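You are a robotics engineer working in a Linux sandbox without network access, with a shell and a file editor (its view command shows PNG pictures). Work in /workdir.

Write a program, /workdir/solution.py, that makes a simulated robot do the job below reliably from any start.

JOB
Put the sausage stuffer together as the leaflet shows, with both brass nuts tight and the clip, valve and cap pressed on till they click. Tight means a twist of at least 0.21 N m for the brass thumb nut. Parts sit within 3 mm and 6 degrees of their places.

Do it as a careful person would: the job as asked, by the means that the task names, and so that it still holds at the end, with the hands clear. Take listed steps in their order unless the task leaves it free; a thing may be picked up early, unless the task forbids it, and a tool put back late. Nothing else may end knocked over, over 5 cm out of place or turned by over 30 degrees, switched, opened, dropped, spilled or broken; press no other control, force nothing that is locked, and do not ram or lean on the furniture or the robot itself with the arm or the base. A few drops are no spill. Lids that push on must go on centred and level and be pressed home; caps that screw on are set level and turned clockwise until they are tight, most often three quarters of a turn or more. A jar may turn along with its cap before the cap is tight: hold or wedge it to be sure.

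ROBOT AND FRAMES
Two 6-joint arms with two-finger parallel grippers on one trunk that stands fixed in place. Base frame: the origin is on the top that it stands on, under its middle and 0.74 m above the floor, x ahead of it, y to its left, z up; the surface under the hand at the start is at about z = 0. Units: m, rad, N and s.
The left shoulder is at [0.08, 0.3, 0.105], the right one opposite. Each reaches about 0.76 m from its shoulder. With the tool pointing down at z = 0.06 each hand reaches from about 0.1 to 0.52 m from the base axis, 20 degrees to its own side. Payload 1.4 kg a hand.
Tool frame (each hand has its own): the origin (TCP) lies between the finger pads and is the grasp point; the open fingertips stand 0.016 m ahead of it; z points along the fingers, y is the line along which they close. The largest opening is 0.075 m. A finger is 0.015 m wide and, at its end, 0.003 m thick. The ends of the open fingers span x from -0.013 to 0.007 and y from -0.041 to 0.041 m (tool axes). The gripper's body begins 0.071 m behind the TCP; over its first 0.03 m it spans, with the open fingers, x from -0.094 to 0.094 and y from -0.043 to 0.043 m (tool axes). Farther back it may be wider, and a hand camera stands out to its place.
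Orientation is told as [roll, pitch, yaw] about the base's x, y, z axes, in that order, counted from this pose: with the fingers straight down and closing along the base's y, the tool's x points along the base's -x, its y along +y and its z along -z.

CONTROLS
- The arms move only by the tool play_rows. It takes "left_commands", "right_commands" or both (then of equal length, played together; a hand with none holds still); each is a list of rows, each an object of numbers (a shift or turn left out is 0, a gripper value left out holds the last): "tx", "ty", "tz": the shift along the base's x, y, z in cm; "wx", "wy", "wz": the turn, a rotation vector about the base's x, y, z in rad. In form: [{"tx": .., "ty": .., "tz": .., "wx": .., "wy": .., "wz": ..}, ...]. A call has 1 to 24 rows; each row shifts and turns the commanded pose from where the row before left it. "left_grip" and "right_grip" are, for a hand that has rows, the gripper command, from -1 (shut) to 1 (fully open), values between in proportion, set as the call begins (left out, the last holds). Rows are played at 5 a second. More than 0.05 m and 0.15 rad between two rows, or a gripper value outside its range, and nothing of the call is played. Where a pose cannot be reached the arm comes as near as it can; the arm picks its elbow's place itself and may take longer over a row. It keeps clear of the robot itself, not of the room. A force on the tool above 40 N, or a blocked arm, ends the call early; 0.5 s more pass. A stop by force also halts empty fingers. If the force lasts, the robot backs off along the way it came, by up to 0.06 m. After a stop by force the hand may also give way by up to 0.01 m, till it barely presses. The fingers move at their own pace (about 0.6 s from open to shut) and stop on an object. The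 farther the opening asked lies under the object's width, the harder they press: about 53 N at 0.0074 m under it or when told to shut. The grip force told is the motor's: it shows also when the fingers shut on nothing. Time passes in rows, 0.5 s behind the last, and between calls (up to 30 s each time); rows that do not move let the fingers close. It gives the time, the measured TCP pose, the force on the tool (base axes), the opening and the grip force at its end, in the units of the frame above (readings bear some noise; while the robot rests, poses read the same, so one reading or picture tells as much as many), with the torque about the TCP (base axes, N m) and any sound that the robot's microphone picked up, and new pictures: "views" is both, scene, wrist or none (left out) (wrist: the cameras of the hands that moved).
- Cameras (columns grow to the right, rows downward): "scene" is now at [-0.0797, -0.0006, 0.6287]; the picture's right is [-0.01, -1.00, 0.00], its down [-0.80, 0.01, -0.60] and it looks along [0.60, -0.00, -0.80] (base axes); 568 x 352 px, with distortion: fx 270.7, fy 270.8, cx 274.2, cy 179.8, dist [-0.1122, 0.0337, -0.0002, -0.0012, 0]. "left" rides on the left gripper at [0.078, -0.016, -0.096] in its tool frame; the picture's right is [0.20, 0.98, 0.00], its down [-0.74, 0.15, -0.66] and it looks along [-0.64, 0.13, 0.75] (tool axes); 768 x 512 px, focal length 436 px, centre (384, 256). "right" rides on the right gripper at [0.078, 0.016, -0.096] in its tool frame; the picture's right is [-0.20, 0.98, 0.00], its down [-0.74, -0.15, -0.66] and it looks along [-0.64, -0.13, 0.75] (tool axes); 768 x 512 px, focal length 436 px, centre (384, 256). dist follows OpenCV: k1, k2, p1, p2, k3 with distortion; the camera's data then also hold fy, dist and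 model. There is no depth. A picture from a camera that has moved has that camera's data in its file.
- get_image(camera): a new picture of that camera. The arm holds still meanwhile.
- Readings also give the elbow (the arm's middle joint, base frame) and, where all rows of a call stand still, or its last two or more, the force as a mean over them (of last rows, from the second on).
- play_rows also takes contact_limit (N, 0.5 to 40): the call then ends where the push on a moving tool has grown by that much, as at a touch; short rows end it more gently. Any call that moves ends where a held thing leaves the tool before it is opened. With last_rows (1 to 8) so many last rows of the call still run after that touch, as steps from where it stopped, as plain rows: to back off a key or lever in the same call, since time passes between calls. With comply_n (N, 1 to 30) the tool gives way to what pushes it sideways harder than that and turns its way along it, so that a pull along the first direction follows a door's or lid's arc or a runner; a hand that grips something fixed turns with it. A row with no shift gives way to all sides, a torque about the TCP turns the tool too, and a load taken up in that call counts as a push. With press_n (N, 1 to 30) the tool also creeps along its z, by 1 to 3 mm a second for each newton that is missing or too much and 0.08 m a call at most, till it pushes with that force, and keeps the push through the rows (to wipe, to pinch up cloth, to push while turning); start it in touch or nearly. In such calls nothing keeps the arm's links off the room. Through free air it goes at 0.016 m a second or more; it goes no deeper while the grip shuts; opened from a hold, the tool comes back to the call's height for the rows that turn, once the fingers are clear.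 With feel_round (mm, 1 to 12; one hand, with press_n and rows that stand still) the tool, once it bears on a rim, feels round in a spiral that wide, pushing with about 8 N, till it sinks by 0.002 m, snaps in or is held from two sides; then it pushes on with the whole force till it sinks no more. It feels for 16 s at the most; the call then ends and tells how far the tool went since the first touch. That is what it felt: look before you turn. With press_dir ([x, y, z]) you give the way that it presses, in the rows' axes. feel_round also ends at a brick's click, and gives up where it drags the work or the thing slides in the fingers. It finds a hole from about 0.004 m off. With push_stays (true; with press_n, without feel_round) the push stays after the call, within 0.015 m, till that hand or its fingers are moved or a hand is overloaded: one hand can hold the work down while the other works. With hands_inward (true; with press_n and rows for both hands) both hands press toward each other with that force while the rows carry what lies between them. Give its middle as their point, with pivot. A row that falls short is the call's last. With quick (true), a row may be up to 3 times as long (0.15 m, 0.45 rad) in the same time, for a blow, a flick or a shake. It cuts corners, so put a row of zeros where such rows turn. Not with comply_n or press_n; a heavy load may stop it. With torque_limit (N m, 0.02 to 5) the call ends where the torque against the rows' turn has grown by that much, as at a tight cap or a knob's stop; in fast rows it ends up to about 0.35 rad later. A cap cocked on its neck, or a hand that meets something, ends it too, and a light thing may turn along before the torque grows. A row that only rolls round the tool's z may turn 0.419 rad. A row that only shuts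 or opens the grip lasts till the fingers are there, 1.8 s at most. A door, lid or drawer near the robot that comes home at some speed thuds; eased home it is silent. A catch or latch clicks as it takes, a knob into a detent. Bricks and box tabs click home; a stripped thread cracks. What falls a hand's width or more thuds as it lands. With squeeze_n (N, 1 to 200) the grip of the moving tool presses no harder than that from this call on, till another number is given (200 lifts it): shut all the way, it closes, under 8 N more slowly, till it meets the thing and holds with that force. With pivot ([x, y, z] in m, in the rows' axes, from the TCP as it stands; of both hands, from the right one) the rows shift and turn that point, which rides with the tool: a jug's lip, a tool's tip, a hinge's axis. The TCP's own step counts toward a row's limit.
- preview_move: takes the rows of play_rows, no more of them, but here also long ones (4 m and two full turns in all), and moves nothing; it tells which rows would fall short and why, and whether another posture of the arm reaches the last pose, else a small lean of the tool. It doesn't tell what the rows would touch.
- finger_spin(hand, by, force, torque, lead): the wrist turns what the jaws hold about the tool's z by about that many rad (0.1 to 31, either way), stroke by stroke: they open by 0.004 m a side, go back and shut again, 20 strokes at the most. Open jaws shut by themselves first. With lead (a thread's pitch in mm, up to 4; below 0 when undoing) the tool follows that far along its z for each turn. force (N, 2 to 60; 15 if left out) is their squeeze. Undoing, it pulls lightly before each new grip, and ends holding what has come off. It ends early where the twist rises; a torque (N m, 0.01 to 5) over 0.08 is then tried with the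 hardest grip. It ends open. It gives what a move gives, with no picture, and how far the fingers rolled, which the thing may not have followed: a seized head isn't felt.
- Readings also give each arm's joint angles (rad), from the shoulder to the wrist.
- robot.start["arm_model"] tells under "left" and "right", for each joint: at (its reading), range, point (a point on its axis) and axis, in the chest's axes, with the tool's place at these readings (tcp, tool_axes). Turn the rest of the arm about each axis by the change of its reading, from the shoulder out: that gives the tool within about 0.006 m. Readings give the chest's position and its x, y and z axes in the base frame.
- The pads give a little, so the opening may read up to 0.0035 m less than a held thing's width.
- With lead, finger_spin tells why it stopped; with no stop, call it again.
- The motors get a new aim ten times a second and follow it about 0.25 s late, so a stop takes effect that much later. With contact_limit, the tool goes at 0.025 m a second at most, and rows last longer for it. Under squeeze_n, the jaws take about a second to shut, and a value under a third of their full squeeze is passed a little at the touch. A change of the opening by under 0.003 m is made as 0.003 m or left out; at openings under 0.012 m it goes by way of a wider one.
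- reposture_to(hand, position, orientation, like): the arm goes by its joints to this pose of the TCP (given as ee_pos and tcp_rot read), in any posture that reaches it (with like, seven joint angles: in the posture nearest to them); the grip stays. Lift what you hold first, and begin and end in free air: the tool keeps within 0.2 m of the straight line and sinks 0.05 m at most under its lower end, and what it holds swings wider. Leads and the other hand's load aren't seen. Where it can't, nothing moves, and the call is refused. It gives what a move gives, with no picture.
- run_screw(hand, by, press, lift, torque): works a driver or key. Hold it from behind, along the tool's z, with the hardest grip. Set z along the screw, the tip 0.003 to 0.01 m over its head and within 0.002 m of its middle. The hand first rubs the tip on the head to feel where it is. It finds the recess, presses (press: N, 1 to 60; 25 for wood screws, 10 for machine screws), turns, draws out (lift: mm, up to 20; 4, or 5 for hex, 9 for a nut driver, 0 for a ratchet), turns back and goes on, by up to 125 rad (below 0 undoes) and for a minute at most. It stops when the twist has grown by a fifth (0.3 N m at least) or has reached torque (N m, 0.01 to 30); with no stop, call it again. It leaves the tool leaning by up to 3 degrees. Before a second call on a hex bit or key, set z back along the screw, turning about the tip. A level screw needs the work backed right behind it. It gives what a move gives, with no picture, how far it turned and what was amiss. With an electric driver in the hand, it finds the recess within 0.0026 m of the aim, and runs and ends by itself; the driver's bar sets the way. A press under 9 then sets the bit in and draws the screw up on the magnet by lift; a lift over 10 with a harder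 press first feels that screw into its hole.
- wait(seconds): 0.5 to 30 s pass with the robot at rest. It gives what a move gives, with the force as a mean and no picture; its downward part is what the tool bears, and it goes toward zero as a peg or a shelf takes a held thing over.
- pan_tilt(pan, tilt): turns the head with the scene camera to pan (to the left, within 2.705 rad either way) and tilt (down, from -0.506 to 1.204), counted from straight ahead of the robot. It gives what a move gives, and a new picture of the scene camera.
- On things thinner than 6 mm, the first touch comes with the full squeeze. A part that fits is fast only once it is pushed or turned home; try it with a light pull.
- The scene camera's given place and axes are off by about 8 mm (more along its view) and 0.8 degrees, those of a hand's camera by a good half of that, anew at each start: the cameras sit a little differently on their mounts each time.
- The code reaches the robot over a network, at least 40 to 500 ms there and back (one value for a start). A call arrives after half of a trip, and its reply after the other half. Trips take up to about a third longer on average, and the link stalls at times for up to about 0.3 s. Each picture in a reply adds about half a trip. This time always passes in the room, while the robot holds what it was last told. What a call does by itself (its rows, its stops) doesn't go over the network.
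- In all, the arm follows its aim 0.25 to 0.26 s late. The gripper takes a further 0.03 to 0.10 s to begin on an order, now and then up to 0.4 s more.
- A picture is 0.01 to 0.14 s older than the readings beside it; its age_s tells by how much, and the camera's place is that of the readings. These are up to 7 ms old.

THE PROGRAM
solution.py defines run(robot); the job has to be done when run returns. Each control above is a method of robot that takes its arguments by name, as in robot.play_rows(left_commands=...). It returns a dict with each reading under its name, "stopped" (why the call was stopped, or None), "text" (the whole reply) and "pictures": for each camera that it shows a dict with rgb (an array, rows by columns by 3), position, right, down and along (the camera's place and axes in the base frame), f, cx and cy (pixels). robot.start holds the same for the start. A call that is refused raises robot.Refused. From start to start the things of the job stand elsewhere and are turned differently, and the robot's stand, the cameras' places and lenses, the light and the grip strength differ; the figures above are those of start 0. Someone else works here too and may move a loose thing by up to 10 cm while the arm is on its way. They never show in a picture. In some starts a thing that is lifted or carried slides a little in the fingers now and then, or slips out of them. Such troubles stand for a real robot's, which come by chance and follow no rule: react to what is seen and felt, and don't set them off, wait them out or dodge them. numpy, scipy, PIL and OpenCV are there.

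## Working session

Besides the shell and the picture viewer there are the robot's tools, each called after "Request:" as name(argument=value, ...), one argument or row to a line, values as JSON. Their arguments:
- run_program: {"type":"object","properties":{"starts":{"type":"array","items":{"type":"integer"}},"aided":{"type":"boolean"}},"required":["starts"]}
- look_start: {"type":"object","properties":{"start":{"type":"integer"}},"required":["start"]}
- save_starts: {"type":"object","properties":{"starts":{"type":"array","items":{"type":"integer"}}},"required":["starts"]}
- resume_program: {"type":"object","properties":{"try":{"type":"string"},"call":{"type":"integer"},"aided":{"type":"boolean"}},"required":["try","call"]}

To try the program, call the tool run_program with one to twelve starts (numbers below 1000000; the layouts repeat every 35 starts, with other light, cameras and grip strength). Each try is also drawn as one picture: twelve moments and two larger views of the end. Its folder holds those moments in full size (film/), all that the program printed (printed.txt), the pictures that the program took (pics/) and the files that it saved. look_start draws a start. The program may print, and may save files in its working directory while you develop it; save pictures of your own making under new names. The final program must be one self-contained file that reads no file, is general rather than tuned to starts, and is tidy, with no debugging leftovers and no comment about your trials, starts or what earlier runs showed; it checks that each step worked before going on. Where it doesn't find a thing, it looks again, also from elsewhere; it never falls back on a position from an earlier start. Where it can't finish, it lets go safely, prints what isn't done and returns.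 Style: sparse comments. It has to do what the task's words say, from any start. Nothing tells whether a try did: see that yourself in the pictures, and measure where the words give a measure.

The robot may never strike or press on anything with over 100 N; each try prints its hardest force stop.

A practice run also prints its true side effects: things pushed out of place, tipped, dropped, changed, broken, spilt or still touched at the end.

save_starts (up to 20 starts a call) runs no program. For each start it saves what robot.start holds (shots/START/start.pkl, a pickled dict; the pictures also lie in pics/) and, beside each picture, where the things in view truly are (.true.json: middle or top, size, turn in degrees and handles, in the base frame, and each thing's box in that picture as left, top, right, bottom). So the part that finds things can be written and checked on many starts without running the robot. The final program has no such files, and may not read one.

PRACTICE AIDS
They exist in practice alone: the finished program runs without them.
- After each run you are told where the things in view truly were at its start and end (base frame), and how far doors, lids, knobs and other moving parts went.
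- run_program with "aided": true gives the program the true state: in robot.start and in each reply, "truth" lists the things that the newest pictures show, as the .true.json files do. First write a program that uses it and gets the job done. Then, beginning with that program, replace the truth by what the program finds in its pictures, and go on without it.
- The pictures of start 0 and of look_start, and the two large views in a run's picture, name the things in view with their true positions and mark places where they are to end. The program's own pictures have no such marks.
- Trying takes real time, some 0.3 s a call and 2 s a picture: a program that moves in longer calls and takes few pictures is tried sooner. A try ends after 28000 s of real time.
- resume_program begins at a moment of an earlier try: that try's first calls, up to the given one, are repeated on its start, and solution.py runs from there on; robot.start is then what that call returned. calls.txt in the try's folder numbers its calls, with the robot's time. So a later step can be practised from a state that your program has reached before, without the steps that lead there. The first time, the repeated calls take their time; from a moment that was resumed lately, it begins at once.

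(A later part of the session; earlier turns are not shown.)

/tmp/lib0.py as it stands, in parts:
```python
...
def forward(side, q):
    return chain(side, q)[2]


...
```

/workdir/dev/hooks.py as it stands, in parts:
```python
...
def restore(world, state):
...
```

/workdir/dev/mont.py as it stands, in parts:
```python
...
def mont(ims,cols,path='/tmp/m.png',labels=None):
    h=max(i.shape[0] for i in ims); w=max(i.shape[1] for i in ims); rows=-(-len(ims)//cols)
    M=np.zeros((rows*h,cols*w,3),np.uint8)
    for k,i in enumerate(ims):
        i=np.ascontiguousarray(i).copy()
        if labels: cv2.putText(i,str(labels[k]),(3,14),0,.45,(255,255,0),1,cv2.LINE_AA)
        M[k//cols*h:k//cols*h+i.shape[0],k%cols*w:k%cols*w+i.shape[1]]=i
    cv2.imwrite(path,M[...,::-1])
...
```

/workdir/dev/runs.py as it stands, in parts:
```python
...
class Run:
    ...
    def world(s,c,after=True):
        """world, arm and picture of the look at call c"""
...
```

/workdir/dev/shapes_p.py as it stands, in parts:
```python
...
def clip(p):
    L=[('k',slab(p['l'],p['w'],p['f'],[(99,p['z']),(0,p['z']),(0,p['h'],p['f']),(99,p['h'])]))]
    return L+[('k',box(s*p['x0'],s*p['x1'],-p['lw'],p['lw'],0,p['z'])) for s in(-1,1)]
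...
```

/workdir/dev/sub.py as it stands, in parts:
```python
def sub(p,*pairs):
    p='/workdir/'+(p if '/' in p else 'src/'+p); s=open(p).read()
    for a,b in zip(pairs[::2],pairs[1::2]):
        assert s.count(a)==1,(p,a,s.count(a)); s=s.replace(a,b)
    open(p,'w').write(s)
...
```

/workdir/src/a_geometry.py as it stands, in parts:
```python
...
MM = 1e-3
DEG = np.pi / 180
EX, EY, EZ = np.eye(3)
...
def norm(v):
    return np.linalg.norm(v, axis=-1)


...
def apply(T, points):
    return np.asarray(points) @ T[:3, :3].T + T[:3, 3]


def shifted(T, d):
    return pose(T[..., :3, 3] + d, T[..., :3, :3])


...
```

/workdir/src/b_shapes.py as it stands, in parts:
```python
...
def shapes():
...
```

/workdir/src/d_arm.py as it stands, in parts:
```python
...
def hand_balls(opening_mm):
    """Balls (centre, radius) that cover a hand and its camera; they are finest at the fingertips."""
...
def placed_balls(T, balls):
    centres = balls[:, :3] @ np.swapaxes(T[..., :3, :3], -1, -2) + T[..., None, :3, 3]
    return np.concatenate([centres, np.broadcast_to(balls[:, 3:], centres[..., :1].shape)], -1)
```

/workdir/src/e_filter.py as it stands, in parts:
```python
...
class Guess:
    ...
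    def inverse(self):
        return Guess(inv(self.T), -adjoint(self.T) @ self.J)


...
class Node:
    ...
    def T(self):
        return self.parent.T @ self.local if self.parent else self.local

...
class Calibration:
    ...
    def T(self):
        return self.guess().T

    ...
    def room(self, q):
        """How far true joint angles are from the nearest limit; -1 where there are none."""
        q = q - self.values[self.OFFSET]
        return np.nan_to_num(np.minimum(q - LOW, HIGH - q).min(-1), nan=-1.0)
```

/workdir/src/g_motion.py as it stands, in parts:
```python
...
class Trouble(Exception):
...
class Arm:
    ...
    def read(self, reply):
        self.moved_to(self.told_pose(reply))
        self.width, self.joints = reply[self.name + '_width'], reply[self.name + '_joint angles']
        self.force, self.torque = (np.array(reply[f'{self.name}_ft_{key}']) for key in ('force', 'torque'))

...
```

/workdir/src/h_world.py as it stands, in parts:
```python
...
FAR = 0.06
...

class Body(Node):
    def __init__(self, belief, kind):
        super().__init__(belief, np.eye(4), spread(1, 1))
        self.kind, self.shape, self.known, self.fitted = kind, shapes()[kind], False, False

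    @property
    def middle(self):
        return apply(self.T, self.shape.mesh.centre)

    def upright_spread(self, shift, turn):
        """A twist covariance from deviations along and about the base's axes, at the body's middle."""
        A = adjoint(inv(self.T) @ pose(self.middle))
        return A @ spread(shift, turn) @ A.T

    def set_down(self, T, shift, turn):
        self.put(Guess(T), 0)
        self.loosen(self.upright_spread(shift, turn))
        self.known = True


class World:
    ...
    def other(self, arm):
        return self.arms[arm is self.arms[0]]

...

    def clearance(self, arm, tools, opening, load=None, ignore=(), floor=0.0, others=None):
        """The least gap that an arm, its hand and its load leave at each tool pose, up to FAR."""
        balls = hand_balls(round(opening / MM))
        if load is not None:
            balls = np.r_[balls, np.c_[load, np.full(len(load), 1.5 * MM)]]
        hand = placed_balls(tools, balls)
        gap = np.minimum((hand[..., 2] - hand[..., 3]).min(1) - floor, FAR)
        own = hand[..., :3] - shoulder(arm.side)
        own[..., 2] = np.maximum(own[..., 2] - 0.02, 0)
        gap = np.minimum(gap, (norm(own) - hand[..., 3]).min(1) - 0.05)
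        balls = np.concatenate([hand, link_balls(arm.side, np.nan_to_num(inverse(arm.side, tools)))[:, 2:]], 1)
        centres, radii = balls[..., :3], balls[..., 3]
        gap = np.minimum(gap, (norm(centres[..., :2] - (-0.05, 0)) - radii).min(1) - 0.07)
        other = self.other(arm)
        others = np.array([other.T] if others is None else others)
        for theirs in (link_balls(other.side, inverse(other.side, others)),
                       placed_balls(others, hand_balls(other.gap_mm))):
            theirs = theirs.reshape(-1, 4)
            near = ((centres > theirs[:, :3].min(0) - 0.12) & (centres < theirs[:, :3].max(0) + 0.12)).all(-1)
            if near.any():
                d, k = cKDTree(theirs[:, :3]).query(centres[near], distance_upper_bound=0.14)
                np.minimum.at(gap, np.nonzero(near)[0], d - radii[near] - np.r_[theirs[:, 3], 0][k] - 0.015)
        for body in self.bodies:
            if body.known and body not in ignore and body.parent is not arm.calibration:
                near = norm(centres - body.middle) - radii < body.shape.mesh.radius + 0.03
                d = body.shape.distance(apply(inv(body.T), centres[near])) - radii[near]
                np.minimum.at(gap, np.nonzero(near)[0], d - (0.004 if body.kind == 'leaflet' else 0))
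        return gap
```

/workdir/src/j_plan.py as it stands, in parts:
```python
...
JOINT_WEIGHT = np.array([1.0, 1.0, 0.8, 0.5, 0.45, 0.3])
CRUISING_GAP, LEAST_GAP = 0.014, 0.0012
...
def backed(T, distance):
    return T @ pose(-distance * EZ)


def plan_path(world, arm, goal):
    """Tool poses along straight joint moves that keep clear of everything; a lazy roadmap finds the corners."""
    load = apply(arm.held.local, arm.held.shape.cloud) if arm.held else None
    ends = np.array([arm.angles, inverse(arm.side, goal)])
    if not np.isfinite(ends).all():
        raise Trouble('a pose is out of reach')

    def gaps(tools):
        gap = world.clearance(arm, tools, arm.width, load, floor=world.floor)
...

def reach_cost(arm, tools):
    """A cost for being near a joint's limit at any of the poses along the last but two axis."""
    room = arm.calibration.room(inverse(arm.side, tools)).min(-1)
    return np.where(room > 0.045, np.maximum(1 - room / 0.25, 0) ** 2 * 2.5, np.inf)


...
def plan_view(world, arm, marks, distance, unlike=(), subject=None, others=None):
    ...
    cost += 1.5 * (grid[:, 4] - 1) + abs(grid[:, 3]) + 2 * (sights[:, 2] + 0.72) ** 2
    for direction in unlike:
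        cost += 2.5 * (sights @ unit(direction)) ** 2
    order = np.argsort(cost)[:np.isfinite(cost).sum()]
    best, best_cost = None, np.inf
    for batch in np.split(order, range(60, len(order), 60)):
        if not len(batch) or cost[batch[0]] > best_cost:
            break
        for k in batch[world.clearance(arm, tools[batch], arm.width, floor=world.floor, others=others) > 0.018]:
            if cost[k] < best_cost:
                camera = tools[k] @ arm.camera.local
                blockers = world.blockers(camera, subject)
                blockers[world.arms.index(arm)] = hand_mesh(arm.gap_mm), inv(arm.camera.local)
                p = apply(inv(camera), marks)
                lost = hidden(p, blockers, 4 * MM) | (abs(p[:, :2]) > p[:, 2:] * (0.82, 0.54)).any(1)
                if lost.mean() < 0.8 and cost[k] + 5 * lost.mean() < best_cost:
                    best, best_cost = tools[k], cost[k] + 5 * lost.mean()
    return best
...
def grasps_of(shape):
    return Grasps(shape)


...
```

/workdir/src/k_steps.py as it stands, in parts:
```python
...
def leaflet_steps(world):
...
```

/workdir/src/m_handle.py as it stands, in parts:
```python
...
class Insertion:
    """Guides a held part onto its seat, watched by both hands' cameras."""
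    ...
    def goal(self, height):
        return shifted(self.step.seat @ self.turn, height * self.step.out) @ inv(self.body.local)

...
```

```bash
cd /workdir; cat build.py dev/hooks.py dev/runs.py dev/lib.py dev/truth.py dev/o.py dev/sub.py dev/offline.py dev/feas.py
```

```text
#!/usr/bin/env python3
"""build.py final | build.py [truth=1] [stop=NAME] [skip=a,b] [state=FILE] [extra=FILE]"""
import sys,glob,re,base64,zlib
src=''.join(open(f).read() for f in sorted(glob.glob('/workdir/src/*.py')))
if sys.argv[1:]==['final']:
    src=re.sub(r'^ *note\(.*\)\n','',src,flags=re.M)
    assert 'note(' not in src
else:
    cfg=dict(a.split('=',1) for a in sys.argv[1:])
    if 'skip' in cfg: cfg['skip']=cfg['skip'].split(',')
    if 'state' in cfg:
        f,=glob.glob(cfg['state']); print('resume at call',int(re.search(r'state_(\d+)',f).group(1)),f)
        cfg['state']=base64.b64encode(zlib.compress(open(f,'rb').read())).decode()
    t=open('/workdir/dev/truth.py').read(); t=t[:t.index('def show')]
    src+='\n\nCONFIG=%r\n'%cfg+t+open('/workdir/dev/hooks.py').read()
    if 'extra' in cfg: src+=open(cfg['extra']).read()
compile(src,'solution.py','exec'); open('/workdir/solution.py','w').write(src)


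# ================================================================ dev hooks
import pickle, resource, time, traceback, base64, zlib, io
np.set_printoptions(linewidth=220, suppress=True, precision=2)
DEV = dict(calls=0, log=[], looks=[], out=None, time=0, world=None)


def note(*items):
    text = []
    for x in items:
        if isinstance(x, np.ndarray) and x.shape == (6,):
            x = '[%.1f %.1f %.1f | %.1f %.1f %.1f]' % (*x[:3] / MM, *x[3:] / DEG)
        elif isinstance(x, (float, np.floating)):
            x = '%.2f' % x
        text.append(str(x))
    if DEV['out']:
        DEV['out'].write('#%d %.0fs %s\n' % (DEV['calls'], DEV['time'], ' '.join(text)))
        DEV['out'].flush()


class Recorder:
    def __init__(self, robot):
        self.robot, self.start, self.Refused = robot, robot.start, robot.Refused
        self.keep('start', {}, robot.start)

    def keep(self, name, kw, reply):
        slim = dict(reply)
        slim['pictures'] = {k: {a: b for a, b in v.items() if a != 'rgb'} for k, v in reply.get('pictures', {}).items()}
        DEV['log'].append((DEV['calls'], name, kw, slim))
        DEV['time'], DEV['reply'] = reply.get('time_s', DEV['time']), reply

    def __getattr__(self, name):
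        def call(**kw):
            reply = getattr(self.robot, name)(**kw)
            DEV['calls'] += 1
            self.keep(name, kw, reply)
            odd = [t for t in reply['text'].splitlines() if not t.startswith(('left', 'right', 'time_s', 'chest', 'head'))]
            if odd and name != 'get_image':
                note('   reply:', ' / '.join(odd)[:300])
            return reply
        return call


def snapshot(world):
    state = dict(P=world.belief.P, calls=DEV['calls'], floor=world.floor, head=world.head.local, arms=[], bodies=[])
    owners = [a.calibration for a in world.arms] + world.bodies
    for a in world.arms:
        state['arms'].append((a.calibration.values, a.calibration.q, a.calibration.slack, a.camera.local, a.aim, a.bias,
                              a.table_tone, a.doubt, world.bodies.index(a.held) if a.held else None,
                              getattr(a, 'grasped', None)))
    for b in world.bodies:
        state['bodies'].append((b.local, owners.index(b.parent) if b.parent else None, b.known, b.fitted))
    return pickle.loads(pickle.dumps(state))


def checkpoint(world, name):
    pickle.dump(snapshot(world), open('state_%04d_%s.pkl' % (DEV['calls'], name.replace(' ', '_')), 'wb'))


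_look = World.look


def _logged_look(self, arm, *focus):
    before = snapshot(self)
    found = _look(self, arm, *focus)
    before['P'] = before['P'].astype(np.float32)
    DEV['looks'].append((DEV['calls'], arm.name, [self.bodies.index(b) for b in focus], before,
                         dict(snapshot(self), P=None), [a.width for a in self.arms]))
    return found


World.look = _logged_look


def restore(world, state):
    owners = [a.calibration for a in world.arms] + world.bodies
    world.belief.P, world.floor, world.head.local, DEV['calls'] = state['P'], state['floor'], state['head'], state['calls']
    for a, s in zip(world.arms, state['arms']):
        (a.calibration.values, a.calibration.q, a.calibration.slack, a.camera.local, a.aim, a.bias, a.table_tone,
         a.doubt, held, a.grasped) = s
        a.calibration.cached = None
        a.held = None if held is None else world.bodies[held]
    for b, (b.local, parent, b.known, b.fitted) in zip(world.bodies, state['bodies']):
        b.parent = None if parent is None else owners[parent]


_measure = World.measure


def _logged_measure(self, picture, camera, body, slack=0, least_length=40):
    global sight
    keep, plain = [], sight
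    sight = lambda *a: keep.append(plain(*a)) or keep[-1]
    before = body.T
    try:
        there = _measure(self, picture, camera, body, slack, least_length)
    finally:
        sight = plain
    s = keep[-1]
    if s is not None and s.length and there is not None and (least_length <= 40 or not there):
        note('      saw' if there else '      MISSED', body.kind, 'sup %.2f col %.2f len %d sur %.1f' % (
            s.support, s.colour, s.length, s.surprise), twist_between(before, body.T) if there else '')
    return there


World.measure = _logged_measure


def discover_by_truth(world, picture, camera):
    things = DEV['reply']['truth']
    for t in things['things'] if isinstance(things, dict) else things:
        if t['name'] not in TN:
            continue
        kind, poses = truth_poses(t)
        if any(b.known and b.kind == kind and (kind != 'nut' or norm(b.middle - t['centre']) < 0.02) for b in world.bodies):
            continue
        body = next((b for b in world.bodies if b.kind == kind and not b.known), None)
        if body is None:
            continue
        best = None
        for T in poses if len(poses) > 1 else []:
            body.set_down(T, (1.5, 1.5, 0.5), (0.5, 0.5, 12))
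            g = camera.guess().inverse() @ body.guess()
            s = sight(picture, body.shape, g.T, world.belief.covariance(g), world.blockers(camera.T, body))
            if s and s.support > 0.4 and (best is None or s.merit > best[0]):
                best = s.merit, T
        body.known = False
        if best or len(poses) == 1:
            body.set_down(best[1] if best else poses[0], (2, 2, 0.4), (0.4, 0.4, 10 if best else 2))
            world.measure(picture, camera, body)


_do_step, _run, _survey = do_step, run, survey


def do_step(world, step):
    if step.body.fitted:
        return
    checkpoint(world, step.name)
    if step.name == CONFIG.get('stop'):
        raise KeyboardInterrupt
    note('=====', step.name)
    _do_step(world, step)


def survey(world):
    DEV['world'] = world
    if CONFIG.get('state'):
        restore(world, pickle.loads(zlib.decompress(base64.b64decode(CONFIG['state']))))
    else:
        _survey(world)
        for b in world.bodies:
            note('found', b.kind, b.known, b.middle / MM)
    for step in leaflet_steps(world):
        if step.name in CONFIG.get('skip', ()):
            step.body.fitted = True


if CONFIG.get('truth'):
    discover = discover_by_truth


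def run(robot):
    DEV['out'] = open('log.txt', 'w')
    t0 = time.time()
    try:
        _run(Recorder(robot))
    except KeyboardInterrupt:
        pass
    except Exception:
        note(traceback.format_exc())
        print(traceback.format_exc().splitlines()[-1])
    print('calls', DEV['calls'], 'robot %.0fs real %.0fs cpu %.0fs' % (DEV['time'], time.time() - t0, time.process_time()),
          'MB', resource.getrusage(0).ru_maxrss >> 10)
    checkpoint(DEV['world'], 'end')
    pickle.dump(DEV['log'], open('log.pkl', 'wb'))
    pickle.dump(DEV['looks'], open('looks.pkl', 'wb'))
exec(open('/workdir/dev/lib.py').read())
_h=open('/workdir/dev/hooks.py').read(); DEV={}
exec(_h[_h.index('def restore'):_h.index('_measure = World')])
def rundir(n): return glob.glob('/workdir/runs/%s*'%n)[0]
class Run:
    class Refused(Exception): pass
    def __init__(s,n):
        s.d=rundir(n); s.log=pickle.load(open(s.d+'/log.pkl','rb')); s.k=0
        files=sorted(glob.glob(s.d+'/pics/*.png'),key=lambda f:int(os.path.basename(f).split('_')[0])); s.files={}
        by={}
        for f in files: by.setdefault(os.path.basename(f)[:-4].split('_')[1],[]).append((f,json.load(open(f[:-4]+'.json'))))
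        for c,name,kw,r in s.log:
            for cam,p in r['pictures'].items():
                while by.get(cam):
                    f,j=by[cam].pop(0)
                    if abs(np.array(j['position'])-p['position']).max()<1e-6 and abs(np.array(j['along'])-p['along']).max()<1e-6: s.files[c,cam]=f; break
        s.byc={c:(name,kw,r) for c,name,kw,r in s.log}
        s.start=s.reply(0)
        if not s.start['pictures']: s.start['pictures']=pickle.load(open('/workdir/shots/0/start.pkl','rb'))['pictures']
        if os.path.exists(s.d+'/looks.pkl'): s.looks={l[0]:l for l in pickle.load(open(s.d+'/looks.pkl','rb'))}
    def reply(s,c):
        r=dict(s.byc[c][2]); r['pictures']={cam:dict(p,rgb=cv2.imread(s.files[c,cam])[...,::-1]) for cam,p in r['pictures'].items()}; return r
    def __getattr__(s,name):
        if name not in ('play_rows','get_image','pan_tilt','wait'): raise AttributeError(name)
        def call(**kw):
            s.k+=1; assert s.log[s.k][1]==name,(s.k,name); return s.reply(s.log[s.k][0])
        return call
    def world(s,c,after=True):
        """world, arm and picture of the look at call c"""
        _,name,focus,st0,st1,widths=s.looks[c]; w=World(s)
        restore(w,pickle.loads(pickle.dumps(dict(st1 if after else st0,P=st0['P'].astype(float)))))
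        for a,x in zip(w.arms,widths): a.width=x
        arm=w.arms[name=='right']; pic=Picture(s.reply(c)['pictures'][name],arm.table_tone)
        if not arm.held: pic.blank(pic.silhouette(hand_mesh(arm.gap_mm),inv(arm.camera.local)))
        w.focus=[w.bodies[i] for i in focus]
        return w,arm,pic
    def overlay(s,c,kinds=None,size=(700,470),full=False,plain=False,gain=1.3):
        w,arm,pic=s.world(c); V=inv(arm.camera.T)
        bs=[b for b in w.bodies if b.known and (b.kind in kinds if kinds else full or b in w.focus)]
        items=[(b.shape.mesh,V@b.T) for b in bs]; bl=w.blockers(arm.camera.T)
        box=(0,0,*pic.size) if full else None
        if not full:
            px=Edges(pic,*items[0],[]).pixels if not kinds else np.concatenate([Edges(pic,m,T,[]).pixels for b,(m,T) in zip(bs,items) if b.kind==kinds[0]])
            if not kinds: px=Edges(pic,w.focus[0].shape.mesh,V@w.focus[0].T,[]).pixels
            box=(*(px.min(0)-25),*(px.max(0)+25)) if len(px) else None
        return show(pic,[] if plain else items,size,gain,False,bl,box)
import sys,os,pickle,json,glob,time
os.environ.setdefault('OMP_NUM_THREADS','1'); os.environ.setdefault('OPENBLAS_NUM_THREADS','1')
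for f in sorted(glob.glob('/workdir/src/*.py')): exec(compile(open(f).read(),f,'exec'))
sys.path.insert(0,'/workdir/dev')
from mont import *
np.set_printoptions(linewidth=200,suppress=True,precision=2)
exec(open('/workdir/dev/truth.py').read())
def note(*a): pass
TN={'stuffer frame':'frame','parts board':'board','filled barrel':'barrel','drip pan':'pan','stuffing horn':'horn','horn clip':'clip','piston':'piston','air valve':'valve','gear yoke':'yoke','crank':'crank','rod cap':'cap','brass thumb nut':'nut','toothed rod':'rod','leaflet':'leaflet'}
def truth_poses(t):
    n=TN[t['name']]; s=shapes()[n]; tilt=t.get('tilt',0); R=rz(t['yaw']*DEG)
    if n=='horn': Rs=[R@rx(7.2*DEG)]
    elif n=='leaflet': return n,[pose(np.array(t['centre'])*[1,1,0],R)@pose((0,-.0965,0))]
    elif tilt>150: Rs=[R@UPSIDE_DOWN]
    elif tilt>60: Rs=[R@rz(a)@ON_SIDE for a in np.arange(12)*np.pi/6]
    else: Rs=[R]
    return n,[pose(t['centre'],R)@pose(-s.mesh.centre) for R in Rs]
def show(pic,items,size=(400,300),gain=1.3,rot180=True,blockers=(),box=None):
    px=np.concatenate([Edges(pic,m,T,[b for b in list(items)+list(blockers) if b[0] is not m]).pixels for m,T in items]+[np.zeros((0,2))])
    if box is None and not len(px): box=(0,0,*pic.size)
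    lo,hi=(px.min(0)-15,px.max(0)+15) if box is None else (np.array(box[:2]),np.array(box[2:]))
    c=(lo+hi)/2; w,h=size; s=min(w/(hi-lo)[0],h/(hi-lo)[1],5)
    im=crop(pic.rgb,c,w,h,s,rot=False,gain=gain).copy()
    for u in (px-c)*s+[w/2,h/2]: cv2.circle(im,tuple((u*16).astype(int)),12,(0,255,0),-1,cv2.LINE_AA,4)
    return im[::-1,::-1] if rot180 else im
def why(w,arm,T,opening,ignore=()):
    balls=np.r_[placed_balls(T,hand_balls(round(opening/MM))),link_balls(arm.side,inverse(arm.side,T))[2:]]
    d={'floor':(balls[:,2]-balls[:,3]).min()}
    for b in w.bodies:
        if b.known and b not in ignore:
            g=b.shape.distance(apply(inv(b.T),balls[:,:3]))-balls[:,3]; d[b.kind+str(w.bodies.index(b))]=g.min()
    k=sorted(d,key=d.get)[:2]; return ' '.join('%s %.1f'%(n,d[n]/MM) for n in k)+' all %.1f'%(w.clearance(arm,T[None],opening,ignore=ignore)[0]/MM)
COL={RED:(190,50,40),STEEL:(170,170,175),MEAT:(200,110,100),WHITE:(240,240,240),BLUE:(50,90,220),BRASS:(200,160,40),BLACK:(60,60,60),WOOD:(210,170,110),PAPER:(230,230,230),HOLE:(20,20,20)}
def render(items,eye,at,size=(500,400),f=700):
    z=unit(np.subtract(at,eye)); x=unit(np.cross(z,EZ+1e-3*EX)); C=inv(pose(eye,np.c_[x,np.cross(z,x),z]))
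    im=np.full((size[1],size[0],3),120,np.uint8); zb=np.full(size[::-1],9.)
    for m,T in items:
        M=C@T; q=apply(M,m.quads); n=m.normals@M[:3,:3].T
        for Q,N,c in zip(q,n,m.colours):
            if (Q[:,2]<.02).any() or N@Q[0]>=0: continue
            px=Q[:,:2]/Q[:,2:]*f+np.array(size)/2; lo=np.clip(np.floor(px.min(0)).astype(int),0,size); hi=np.clip(np.ceil(px.max(0)).astype(int)+1,0,size)
            if (hi<=lo).any(): continue
            mk=np.zeros((hi-lo)[::-1],np.uint8); cv2.fillConvexPoly(mk,((px-lo)*8).round().astype(np.int32),1,8,3)
            yy,xx=np.nonzero(mk); yy+=lo[1]; xx+=lo[0]
            d=(N@Q[0])/np.minimum(N[0]*(xx-size[0]/2)/f+N[1]*(yy-size[1]/2)/f+N[2],-1e-6); k=d<zb[yy,xx]
            zb[yy[k],xx[k]]=d[k]; im[yy[k],xx[k]]=np.array(COL[c])*(.55+.45*abs(N@unit((.3,-.6,-.7))))
    return im
def scene(w): return [(b.shape.mesh,b.T) for b in w.bodies if b.known]
exec(open('/workdir/dev/runs.py').read())
R=Run(sys.argv[1]); ims=[]; lab=[]
for a in sys.argv[2:]:
    c,*k=a.split(':'); k=k[0].split(',') if k else None; plain=c.endswith('p'); full=c.endswith('f'); c=int(c.rstrip('pf'))
    ims.append(R.overlay(c,k,(640,430),full=full,plain=plain)); lab.append(a)
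mont(ims,min(3,len(ims)) if len(ims)!=4 else 2,labels=lab)
def sub(p,*pairs):
    p='/workdir/'+(p if '/' in p else 'src/'+p); s=open(p).read()
    for a,b in zip(pairs[::2],pairs[1::2]):
        assert s.count(a)==1,(p,a,s.count(a)); s=s.replace(a,b)
    open(p,'w').write(s)
def between(p,a,b,new):
    p='/workdir/'+(p if '/' in p else 'src/'+p); s=open(p).read(); i=s.index(a); j=s.index(b,i) if b else len(s)
    open(p,'w').write(s[:i]+new+s[j:])
exec(open('/workdir/dev/lib.py').read())
import tab
class Fake:
    class Refused(Exception): pass
    def __init__(s,st): s.start=pickle.load(open(f'/workdir/shots/{st}/start.pkl','rb'))
ALL=json.load(open('/workdir/dev/layouts.json')) if os.path.exists('/workdir/dev/layouts.json') else {}
def setup(st):
    w=World(Fake(st)); things=ALL.get(str(st)) or tab.T[st]
    for t in things:
        if t['name'] not in TN: continue
        n,Ws=truth_poses(t); b=[b for b in w.bodies if b.kind==n and not b.known]
        if b: b[0].set_down(Ws[st%len(Ws)],1,1)
    if not w['leaflet'].known: w['leaflet'].set_down(pose((.56,w['frame'].T[1,3],0),rz(-np.pi/2)),1,1)
    for a in w.arms: a.calibration.moved_to(np.array([-.5,-.35,1.2,1.2,1.57,0]))
    return w
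exec(open('/workdir/dev/offline.py').read())
for st in map(int,sys.argv[1:]):
    if st==28: continue
    w=setup(st); out=[]; t0=time.time()
    for s in leaflet_steps(w):
        b=s.body; txt=s.name.split()[-1][:4]; t1=time.time()
        if not b.known: txt+='?'
        else:
          for hop in range(4):
            m=plan_move(w,b,s.seat,s.rise)
            if m is None: txt+=':FAIL'; break
            txt+=':'+('' if m.body is b else m.body.kind+'-')+m.hold.arm.name[0].upper()+'%d'%(np.degrees(np.arccos(-m.hold.tool[2,2]))+.5)
            if m.stopover is None: break
            m.body.set_down(m.stopover,1,1); txt+='>'
        if time.time()-t1>8: txt+='(%ds)'%(time.time()-t1)
        out.append(txt); b.put(Guess(s.seat),spread(1,1),s.parent); b.known=b.fitted=True
    print(st,' '.join(out),'%.0fs'%(time.time()-t0),flush=True)
```

```bash
cd /workdir; ls runs | tail -8; ls runs/016_start12 runs/016_start5; grep -v "saw\|found" runs/016_start12/log.txt | tail -20; grep -v "saw\|found" runs/016_start5/log.txt | tail -22
```

```text
014_start11
014_start12
014_start9
015_start12
016_start11
016_start12
016_start5
016_start9
runs/016_start12:
calls.txt
film
film.png
log.pkl
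log.txt
looks.pkl
pics
printed.txt
solution.py
state_0034_drip_pan.pkl
state_0043_end.pkl

runs/016_start5:
calls.txt
film
film.png
log.pkl
log.txt
looks.pkl
pics
printed.txt
solution.py
state_0035_drip_pan.pkl
state_0067_barrel.pkl
state_0091_end.pkl
    ~~~~~~~^^^^^^^^^^^^^
  File "solution.py", line 2003, in do_step
    _do_step(world, step)
    ~~~~~~~~^^^^^^^^^^^^^
  File "solution.py", line 1828, in do_step
    Insertion(world, move.hold.arm, step).run()
    ~~~~~~~~~~~~~~~~~~~~~~~~~~~~~~~~~~~~~~~~~^^
  File "solution.py", line 1785, in run
    self.hover()
    ~~~~~~~~~~^^
  File "solution.py", line 1724, in hover
    travel(world, arm, self.goal(step.entry + 0.012))
    ~~~~~~^^^^^^^^^^^^^^^^^^^^^^^^^^^^^^^^^^^^^^^^^^^
  File "solution.py", line 1564, in travel
    stopped = arm.follow(plan_path(world, arm, goal), **options)
                         ~~~~~~~~~^^^^^^^^^^^^^^^^^^
  File "solution.py", line 1267, in plan_path
    raise Trouble('there is no free path')
<run_path>.Trouble: there is no free path

  File "solution.py", line 1847, in run
    do_step(world, step)
    ~~~~~~~^^^^^^^^^^^^^
  File "solution.py", line 2003, in do_step
    _do_step(world, step)
    ~~~~~~~~^^^^^^^^^^^^^
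  File "solution.py", line 1828, in do_step
    Insertion(world, move.hold.arm, step).run()
    ~~~~~~~~~~~~~~~~~~~~~~~~~~~~~~~~~~~~~~~~~^^
  File "solution.py", line 1785, in run
    self.hover()
    ~~~~~~~~~~^^
  File "solution.py", line 1724, in hover
    travel(world, arm, self.goal(step.entry + 0.012))
    ~~~~~~^^^^^^^^^^^^^^^^^^^^^^^^^^^^^^^^^^^^^^^^^^^
  File "solution.py", line 1564, in travel
    stopped = arm.follow(plan_path(world, arm, goal), **options)
                         ~~~~~~~~~^^^^^^^^^^^^^^^^^^
  File "solution.py", line 1267, in plan_path
    raise Trouble('there is no free path')
<run_path>.Trouble: there is no free path
```

```bash
cd /workdir; cat >> dev/runs.py <<'E'
def state(n,name='end',width=None):
    R=Run(n); w=World(R); restore(w,pickle.load(open(glob.glob(R.d+'/state_*%s.pkl'%name)[0],'rb')))
    c=int(os.path.basename(glob.glob(R.d+'/state_*%s.pkl'%name)[0]).split('_')[1])
    for k in range(c,-1,-1):
        if k in R.byc and 'left_width' in R.byc[k][2]: break
    for a in w.arms: a.width=R.byc[k][2][a.name+'_width']
    return R,w
E
cat > /tmp/t.py <<'E'
exec(open('/workdir/dev/runs.py').read())
for n in ('016_start12','016_start5'):
    R,w=state(n); arm=[a for a in w.arms if a.held][0]; step=[s for s in leaflet_steps(w) if s.body is arm.held][0]
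    ins=Insertion(w,arm,step); goal=ins.goal(step.entry+.012)
    load=apply(arm.held.local,arm.held.shape.cloud)
    ends=np.array([arm.angles,inverse(arm.side,goal)])
    print(n,arm.name,ends,arm.T[:3,3],goal[:3,3],arm.calibration.room(ends))
    tools=forward(arm.side,np.linspace(*ends,15))
    print(w.clearance(arm,tools,arm.width,load,floor=w.floor)/MM)
    print(w.clearance(arm,tools,arm.width,load,floor=0)/MM)
    print(np.degrees(np.arccos((tools@arm.held.local)[:,2,2])))
    print(w.other(arm).angles,[(b.kind,(b.middle/MM).round()) for b in w.bodies if b.known])
E
python3 /tmp/t.py
```

```text
016_start12 left [[-0.51  0.43  1.59  1.12  1.57  1.08]
 [ 0.92  0.36  1.68  1.1   1.56 -0.63]] [0.39 0.44 0.05] [0.27 0.06 0.05] [0.4  0.42]
[-10.87 -10.5  -10.13  -9.77  -9.42  -9.08  -8.76  -8.44  -8.16  -7.91  -7.67  -7.42  -7.17  -6.93  -6.68]
[24.13 24.5  13.08 19.42  4.18 -1.66 -1.4  -1.73 -4.35 -5.26 -4.27 -5.27  0.02 10.3  10.34]
[0.94 0.92 0.89 0.86 0.82 0.77 0.72 0.67 0.61 0.54 0.47 0.39 0.31 0.23 0.15]
[-0.51 -0.35  1.21  1.2   1.57 -0.  ] [('frame', array([345.,  57.,  87.])), ('leaflet', array([606.,  75., 133.])), ('board', array([ 457., -203.,   17.])), ('barrel', array([425., 221.,  47.])), ('yoke', array([ 286., -170.,   23.])), ('piston', array([481., 390.,  18.])), ('crank', array([ 207., -305.,   10.])), ('pan', array([388., 440.,  33.])), ('horn', array([271., 289.,  12.])), ('clip', array([315., 375.,   9.])), ('rod', array([444., -99.,  75.])), ('cap', array([ 491., -253.,   21.])), ('nut', array([ 322., -311.,    9.])), ('nut', array([ 451., -193.,   19.])), ('valve', array([ 377., -270.,    7.]))]
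016_start5 left [[ 0.41  0.43  1.33  1.08  1.44 -0.33]
 [ 0.79  0.9   0.5   1.42  1.43 -0.31]] [0.44 0.13 0.11] [ 0.4  -0.06  0.13] [0.49 0.14]
[-14.02 -11.13  -8.52  -6.17  -4.09  -2.28  -0.73  -1.54  -1.54  -1.03  -1.05  -0.76  -0.67   2.6    1.97]
[20.98 23.42 16.69 14.18 14.18  9.75  1.24 -1.54 -1.54 -1.03 -1.05 -0.76 -0.67  7.56 10.34]
[1.49 1.38 1.27 1.16 1.05 0.94 0.83 0.72 0.61 0.5  0.4  0.3  0.22 0.18 0.21]
[-0.49 -0.36  1.21  1.2   1.58  0.01] [('frame', array([390., -47.,  87.])), ('leaflet', array([622., -10., 133.])), ('board', array([ 438., -325.,   17.])), ('barrel', array([461., 153.,  71.])), ('yoke', array([ 228., -240.,   23.])), ('piston', array([403., 269.,  18.])), ('crank', array([ 328., -385.,   10.])), ('pan', array([320., -47.,  21.])), ('horn', array([206., 207.,  12.])), ('clip', array([203.,  47.,   9.])), ('rod', array([ 438., -220.,   75.])), ('cap', array([ 357., -231.,   11.])), ('nut', array([ 535., -259.,    9.])), ('nut', array([ 603., -351.,    9.])), ('valve', array([ 456., -350.,   17.]))]
```

```bash
cd /workdir; cat dev/mont.py; ls shots/0 shots/0/pics; cat > /tmp/t.py <<'E'
exec(open('/workdir/dev/lib.py').read())
ims=[];lab=[]
for s in (0,5,12,26,19,7):
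    d=pickle.load(open(f'shots/{s}/start.pkl','rb')); ims.append(np.ascontiguousarray(d['pictures']['scene']['rgb'])); lab.append(str(s))
mont(ims,3,labels=lab)
E
python3 /tmp/t.py
```

```text
import cv2,numpy as np
def mont(ims,cols,path='/tmp/m.png',labels=None):
    h=max(i.shape[0] for i in ims); w=max(i.shape[1] for i in ims); rows=-(-len(ims)//cols)
    M=np.zeros((rows*h,cols*w,3),np.uint8)
    for k,i in enumerate(ims):
        i=np.ascontiguousarray(i).copy()
        if labels: cv2.putText(i,str(labels[k]),(3,14),0,.45,(255,255,0),1,cv2.LINE_AA)
        M[k//cols*h:k//cols*h+i.shape[0],k%cols*w:k%cols*w+i.shape[1]]=i
    cv2.imwrite(path,M[...,::-1])
def crop(im,c,w,h,s,rot=True,gain=1):
    M=np.array([[1/s,0,c[0]-w/2/s],[0,1/s,c[1]-h/2/s]])
    o=cv2.warpAffine(im,M,(w,h),flags=cv2.INTER_CUBIC|cv2.WARP_INVERSE_MAP)
    if gain!=1: o=(255*(o/255.)**(1/gain)).astype(np.uint8)
    return o[::-1,::-1] if rot else o
shots/0:
pics
start.pkl

shots/0/pics:
000_left.json
000_left.png
000_left.true.json
000_right.json
000_right.png
000_right.true.json
000_scene.json
000_scene.png
000_scene.true.json
```

View /tmp/m.png

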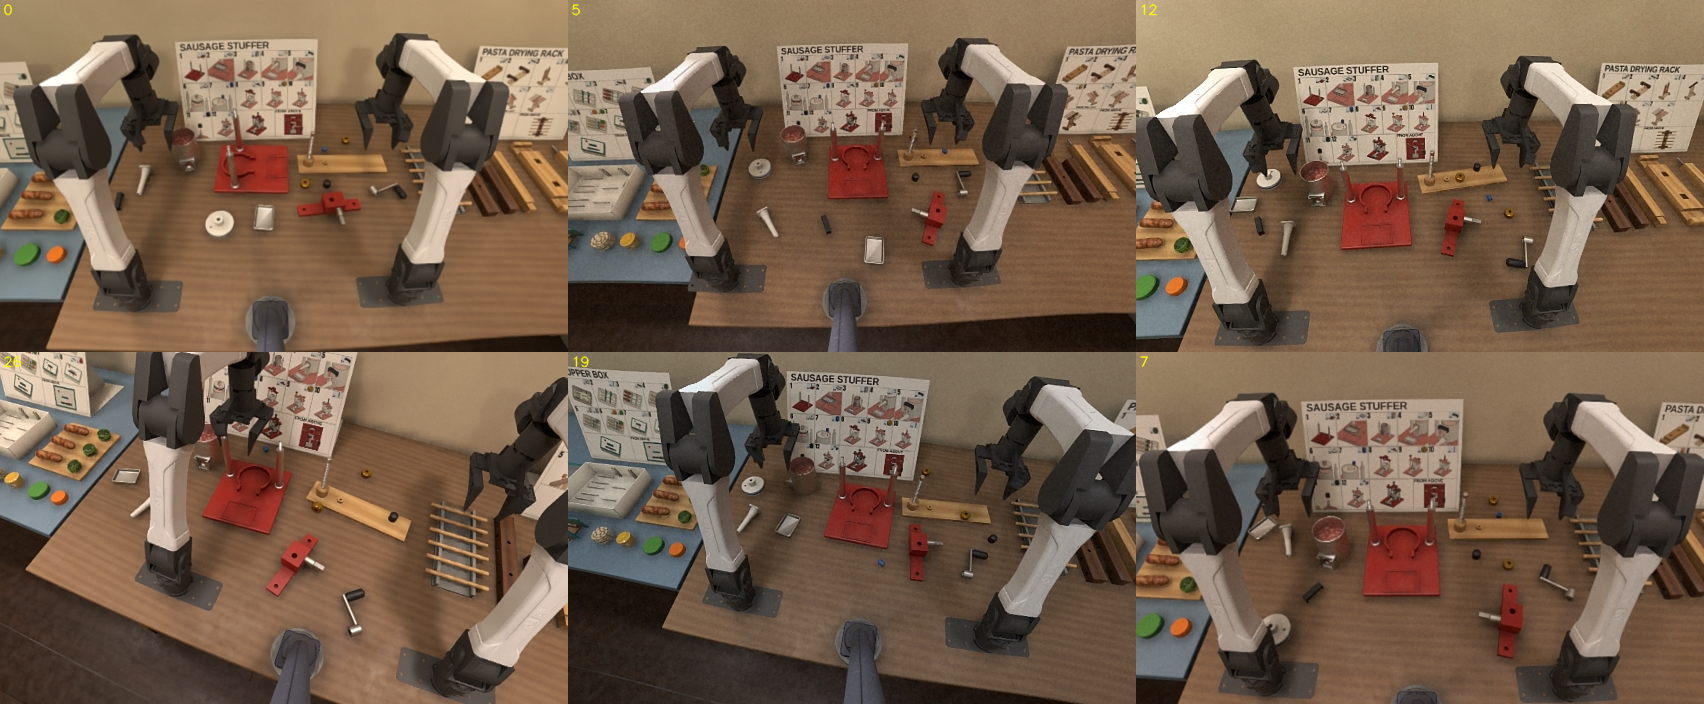

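```bash
cd /workdir; cat > /tmp/e.py <<'E'
exec(open('/workdir/dev/sub.py').read())
between('j_plan.py','def plan_path','def reach_cost','''def detours(arm, ends, count, rng):
    """Joint angles scattered about the straight way between two postures, mostly above it."""
    between = ends[0] + np.clip(rng.uniform(-0.4, 1.4, (count, 1)), 0, 1) * (ends[1] - ends[0])
    scale = rng.uniform(0.05, 1, (count, 1))
    moved = shifted(forward(arm.side, between), scale * rng.normal((0, 0, 0.1), (0.11, 0.11, 0.06), (count, 3)))
    bent = between + scale * (rng.normal(0, 0.2, (count, 6)) / JOINT_WEIGHT ** 0.6 + (0, -0.3, -0.15, 0, 0, 0))
    return np.r_[inverse(arm.side, moved), bent]


def plan_path(world, arm, goal):
    """Tool poses along straight joint moves that keep clear of everything; a lazy roadmap finds the corners."""
    load = apply(arm.held.local, arm.held.shape.cloud) if arm.held else None
    ends = np.array([arm.angles, inverse(arm.side, goal)])
    if not np.isfinite(ends).all():
        raise Trouble('a pose is out of reach')

    def margins(tools):
        return np.c_[world.clearance(arm, tools, arm.width, load), altitude(tools, arm.width, load)]

    def between(a, b, step):
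        return forward(arm.side, np.linspace(a, b, int(abs((b - a) * JOINT_WEIGHT).max() / step) + 2)[1:])

    def free(tools):
        leeway = end_margins - 1.5 * MM + 0.2 * norm(tools[:, None, :3, 3] - end_poses[:, :3, 3])[..., None]
        good = (margins(tools) >= np.minimum(leeway.min(1), (CRUISING_GAP, world.floor))).all(1)
        if arm.held and arm.held.kind == 'barrel':
            good &= (tools @ arm.held.local)[:, 2, 2] > np.cos(28 * DEG)
        return good

    end_poses, rng = forward(arm.side, ends), np.random.default_rng(0)
    end_margins, nodes, checked = margins(end_poses), ends, {}
    exits = [exit for d in (0.025, 0.05, 0.09, 0.14) for exit in (shifted(end_poses, d * EZ), backed(end_poses, d))]
    for count in (0, 20, 60, 150, 300):
        extra = detours(arm, ends, count, rng) if count else inverse(arm.side, np.concatenate(exits))
        extra = extra[arm.calibration.room(extra) > 0.04]
        for batch in np.array_split(extra, len(extra) // 50 + 1):
            nodes = np.r_[nodes, batch[free(forward(arm.side, batch))]] if len(batch) else nodes
        lengths = norm((nodes[:, None] - nodes) * JOINT_WEIGHT) + 0.05
        for (i, j), passable in checked.items():
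            lengths[i, j] = lengths[j, i] = lengths[i, j] * passable
        for _ in range(40 + count):
            before = csgraph.dijkstra(lengths ** (1.5 if count > 20 else 1), indices=1, return_predecessors=True)[1]
            route = [0]
            while before[route[-1]] >= 0:
                route.append(before[route[-1]])
            if len(route) == 1:
                break
            for i, j in zip(route, route[1:]):
                if (i, j) not in checked:
                    checked[i, j] = free(between(nodes[i], nodes[j], 0.02)).all()
                if not checked[i, j]:
                    lengths[i, j] = lengths[j, i] = 0
                    break
            else:
                legs = [between(nodes[i], nodes[j], 0.035 if arm.held else 0.05) for i, j in zip(route, route[1:])]
                return [T for leg in legs for T in (*leg, leg[-1])][:-1]
    raise Trouble('there is no free path')


''')
sub('j_plan.py','''        for k in batch[world.clearance(arm, tools[batch], arm.width, floor=world.floor, others=others) > 0.018]:
''','''        batch = batch[altitude(tools[batch], arm.width) > world.floor + 0.01]
        for k in batch[world.clearance(arm, tools[batch], arm.width, others=others) > 0.018]:
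''')
sub('h_world.py','''    def clearance(self, arm, tools, opening, load=None, ignore=(), floor=0.0, others=None):
        """The least gap that an arm, its hand and its load leave at each tool pose, up to FAR."""
        balls = hand_balls(round(opening / MM))
        if load is not None:
            balls = np.r_[balls, np.c_[load, np.full(len(load), 1.5 * MM)]]
        hand = placed_balls(tools, balls)
        gap = np.minimum((hand[..., 2] - hand[..., 3]).min(1) - floor, FAR)
''','''    def clearance(self, arm, tools, opening, load=None, ignore=(), others=None):
        """The least gap that an arm, its hand and its load leave at each tool pose, up to FAR."""
        hand = placed_balls(tools, loaded_hand(opening, load))
        gap = np.minimum(altitude(tools, opening, load), FAR)
''','class Body(Node):','''def loaded_hand(opening, load):
    balls = hand_balls(round(opening / MM))
    return balls if load is None else np.r_[balls, np.c_[load, np.full(len(load), 1.5 * MM)]]


def altitude(tools, opening, load=None):
    balls = loaded_hand(opening, load)
    return (tools[:, 2, :3] @ balls[:, :3].T - balls[:, 3]).min(1) + tools[:, 2, 3]


class Body(Node):''')
E
python3 /tmp/e.py; cat > /tmp/t.py <<'E'
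exec(open('/workdir/dev/runs.py').read())
import resource
for n in ('016_start12','016_start5'):
    R,w=state(n); arm=[a for a in w.arms if a.held][0]; step=[s for s in leaflet_steps(w) if s.body is arm.held][0]
    ins=Insertion(w,arm,step); goal=ins.goal(step.entry+.012); t=time.time()
    p=np.array(plan_path(w,arm,goal)); print(time.time()-t,len(p)); print((p[:,:3,3]/MM).round().T)
print(resource.getrusage(0).ru_maxrss>>10)
for k,s in shapes().items():
    if s.sites:
        t=time.time(); g=grasps_of(s); print(k,len(g.poses),len(s.cloud),'%.1fs'%(time.time()-t),resource.getrusage(0).ru_maxrss>>10)
print(len(hand_balls(30)))
E
python3 /tmp/t.py
```

```text
8.497670650482178 50
[[400. 410. 420. 420. 408. 395. 382. 368. 368. 365. 363. 360. 357. 354. 351. 347. 343. 340. 336. 332. 328. 324. 320. 316. 312. 308. 304. 304. 306. 309. 311. 313. 314. 315. 316. 316. 316. 315. 314.
  312. 309. 306. 306. 303. 299. 295. 290. 286. 280. 275.]
 [432. 423. 413. 413. 399. 385. 373. 361. 361. 351. 342. 333. 324. 315. 307. 299. 291. 283. 276. 269. 262. 256. 249. 243. 237. 231. 226. 226. 216. 206. 196. 185. 175. 163. 152. 140. 128. 116. 103.
   91.  78.  65.  65.  62.  60.  58.  56.  56.  56.  56.]
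 [ 63.  76.  89.  89.  96. 104. 112. 120. 120. 120. 121. 122. 122. 123. 123. 124. 124. 125. 125. 125. 126. 126. 126. 127. 127. 127. 127. 127. 128. 130. 131. 132. 134. 136. 137. 139. 141. 143. 145.
  148. 150. 153. 153. 138. 124. 109.  95.  81.  68.  54.]]
3.010491132736206 39
[[442. 447. 451. 451. 453. 456. 458. 460. 460. 466. 471. 476. 480. 484. 488. 490. 493. 494. 494. 487. 480. 472. 463. 454. 445. 435. 425. 414. 414. 413. 412. 411. 410. 408. 407. 405. 403. 401. 398.]
 [130. 129. 128. 128. 120. 112. 104.  95.  95.  89.  84.  78.  73.  69.  64.  60.  56.  53.  53.  40.  28.  16.   5.  -6. -17. -27. -37. -46. -46. -48. -50. -52. -53. -55. -56. -57. -58. -58. -59.]
 [119. 122. 126. 126. 133. 141. 149. 157. 157. 169. 181. 194. 207. 220. 234. 248. 262. 276. 276. 268. 259. 251. 242. 234. 225. 217. 209. 200. 200. 193. 187. 180. 173. 166. 159. 152. 145. 138. 130.]]
566
barrel 2680 1102 0.0s 566
horn 479 544 0.2s 566
clip 540 508 0.1s 566
piston 2118 1200 1.1s 566
yoke 616 578 0.3s 566
crank 935 434 0.5s 566
rod 310 248 0.1s 566
pan 365 884 0.0s 566
valve 1510 148 0.3s 566
nut 386 460 0.1s 566
cap 440 284 0.1s 566
826
```

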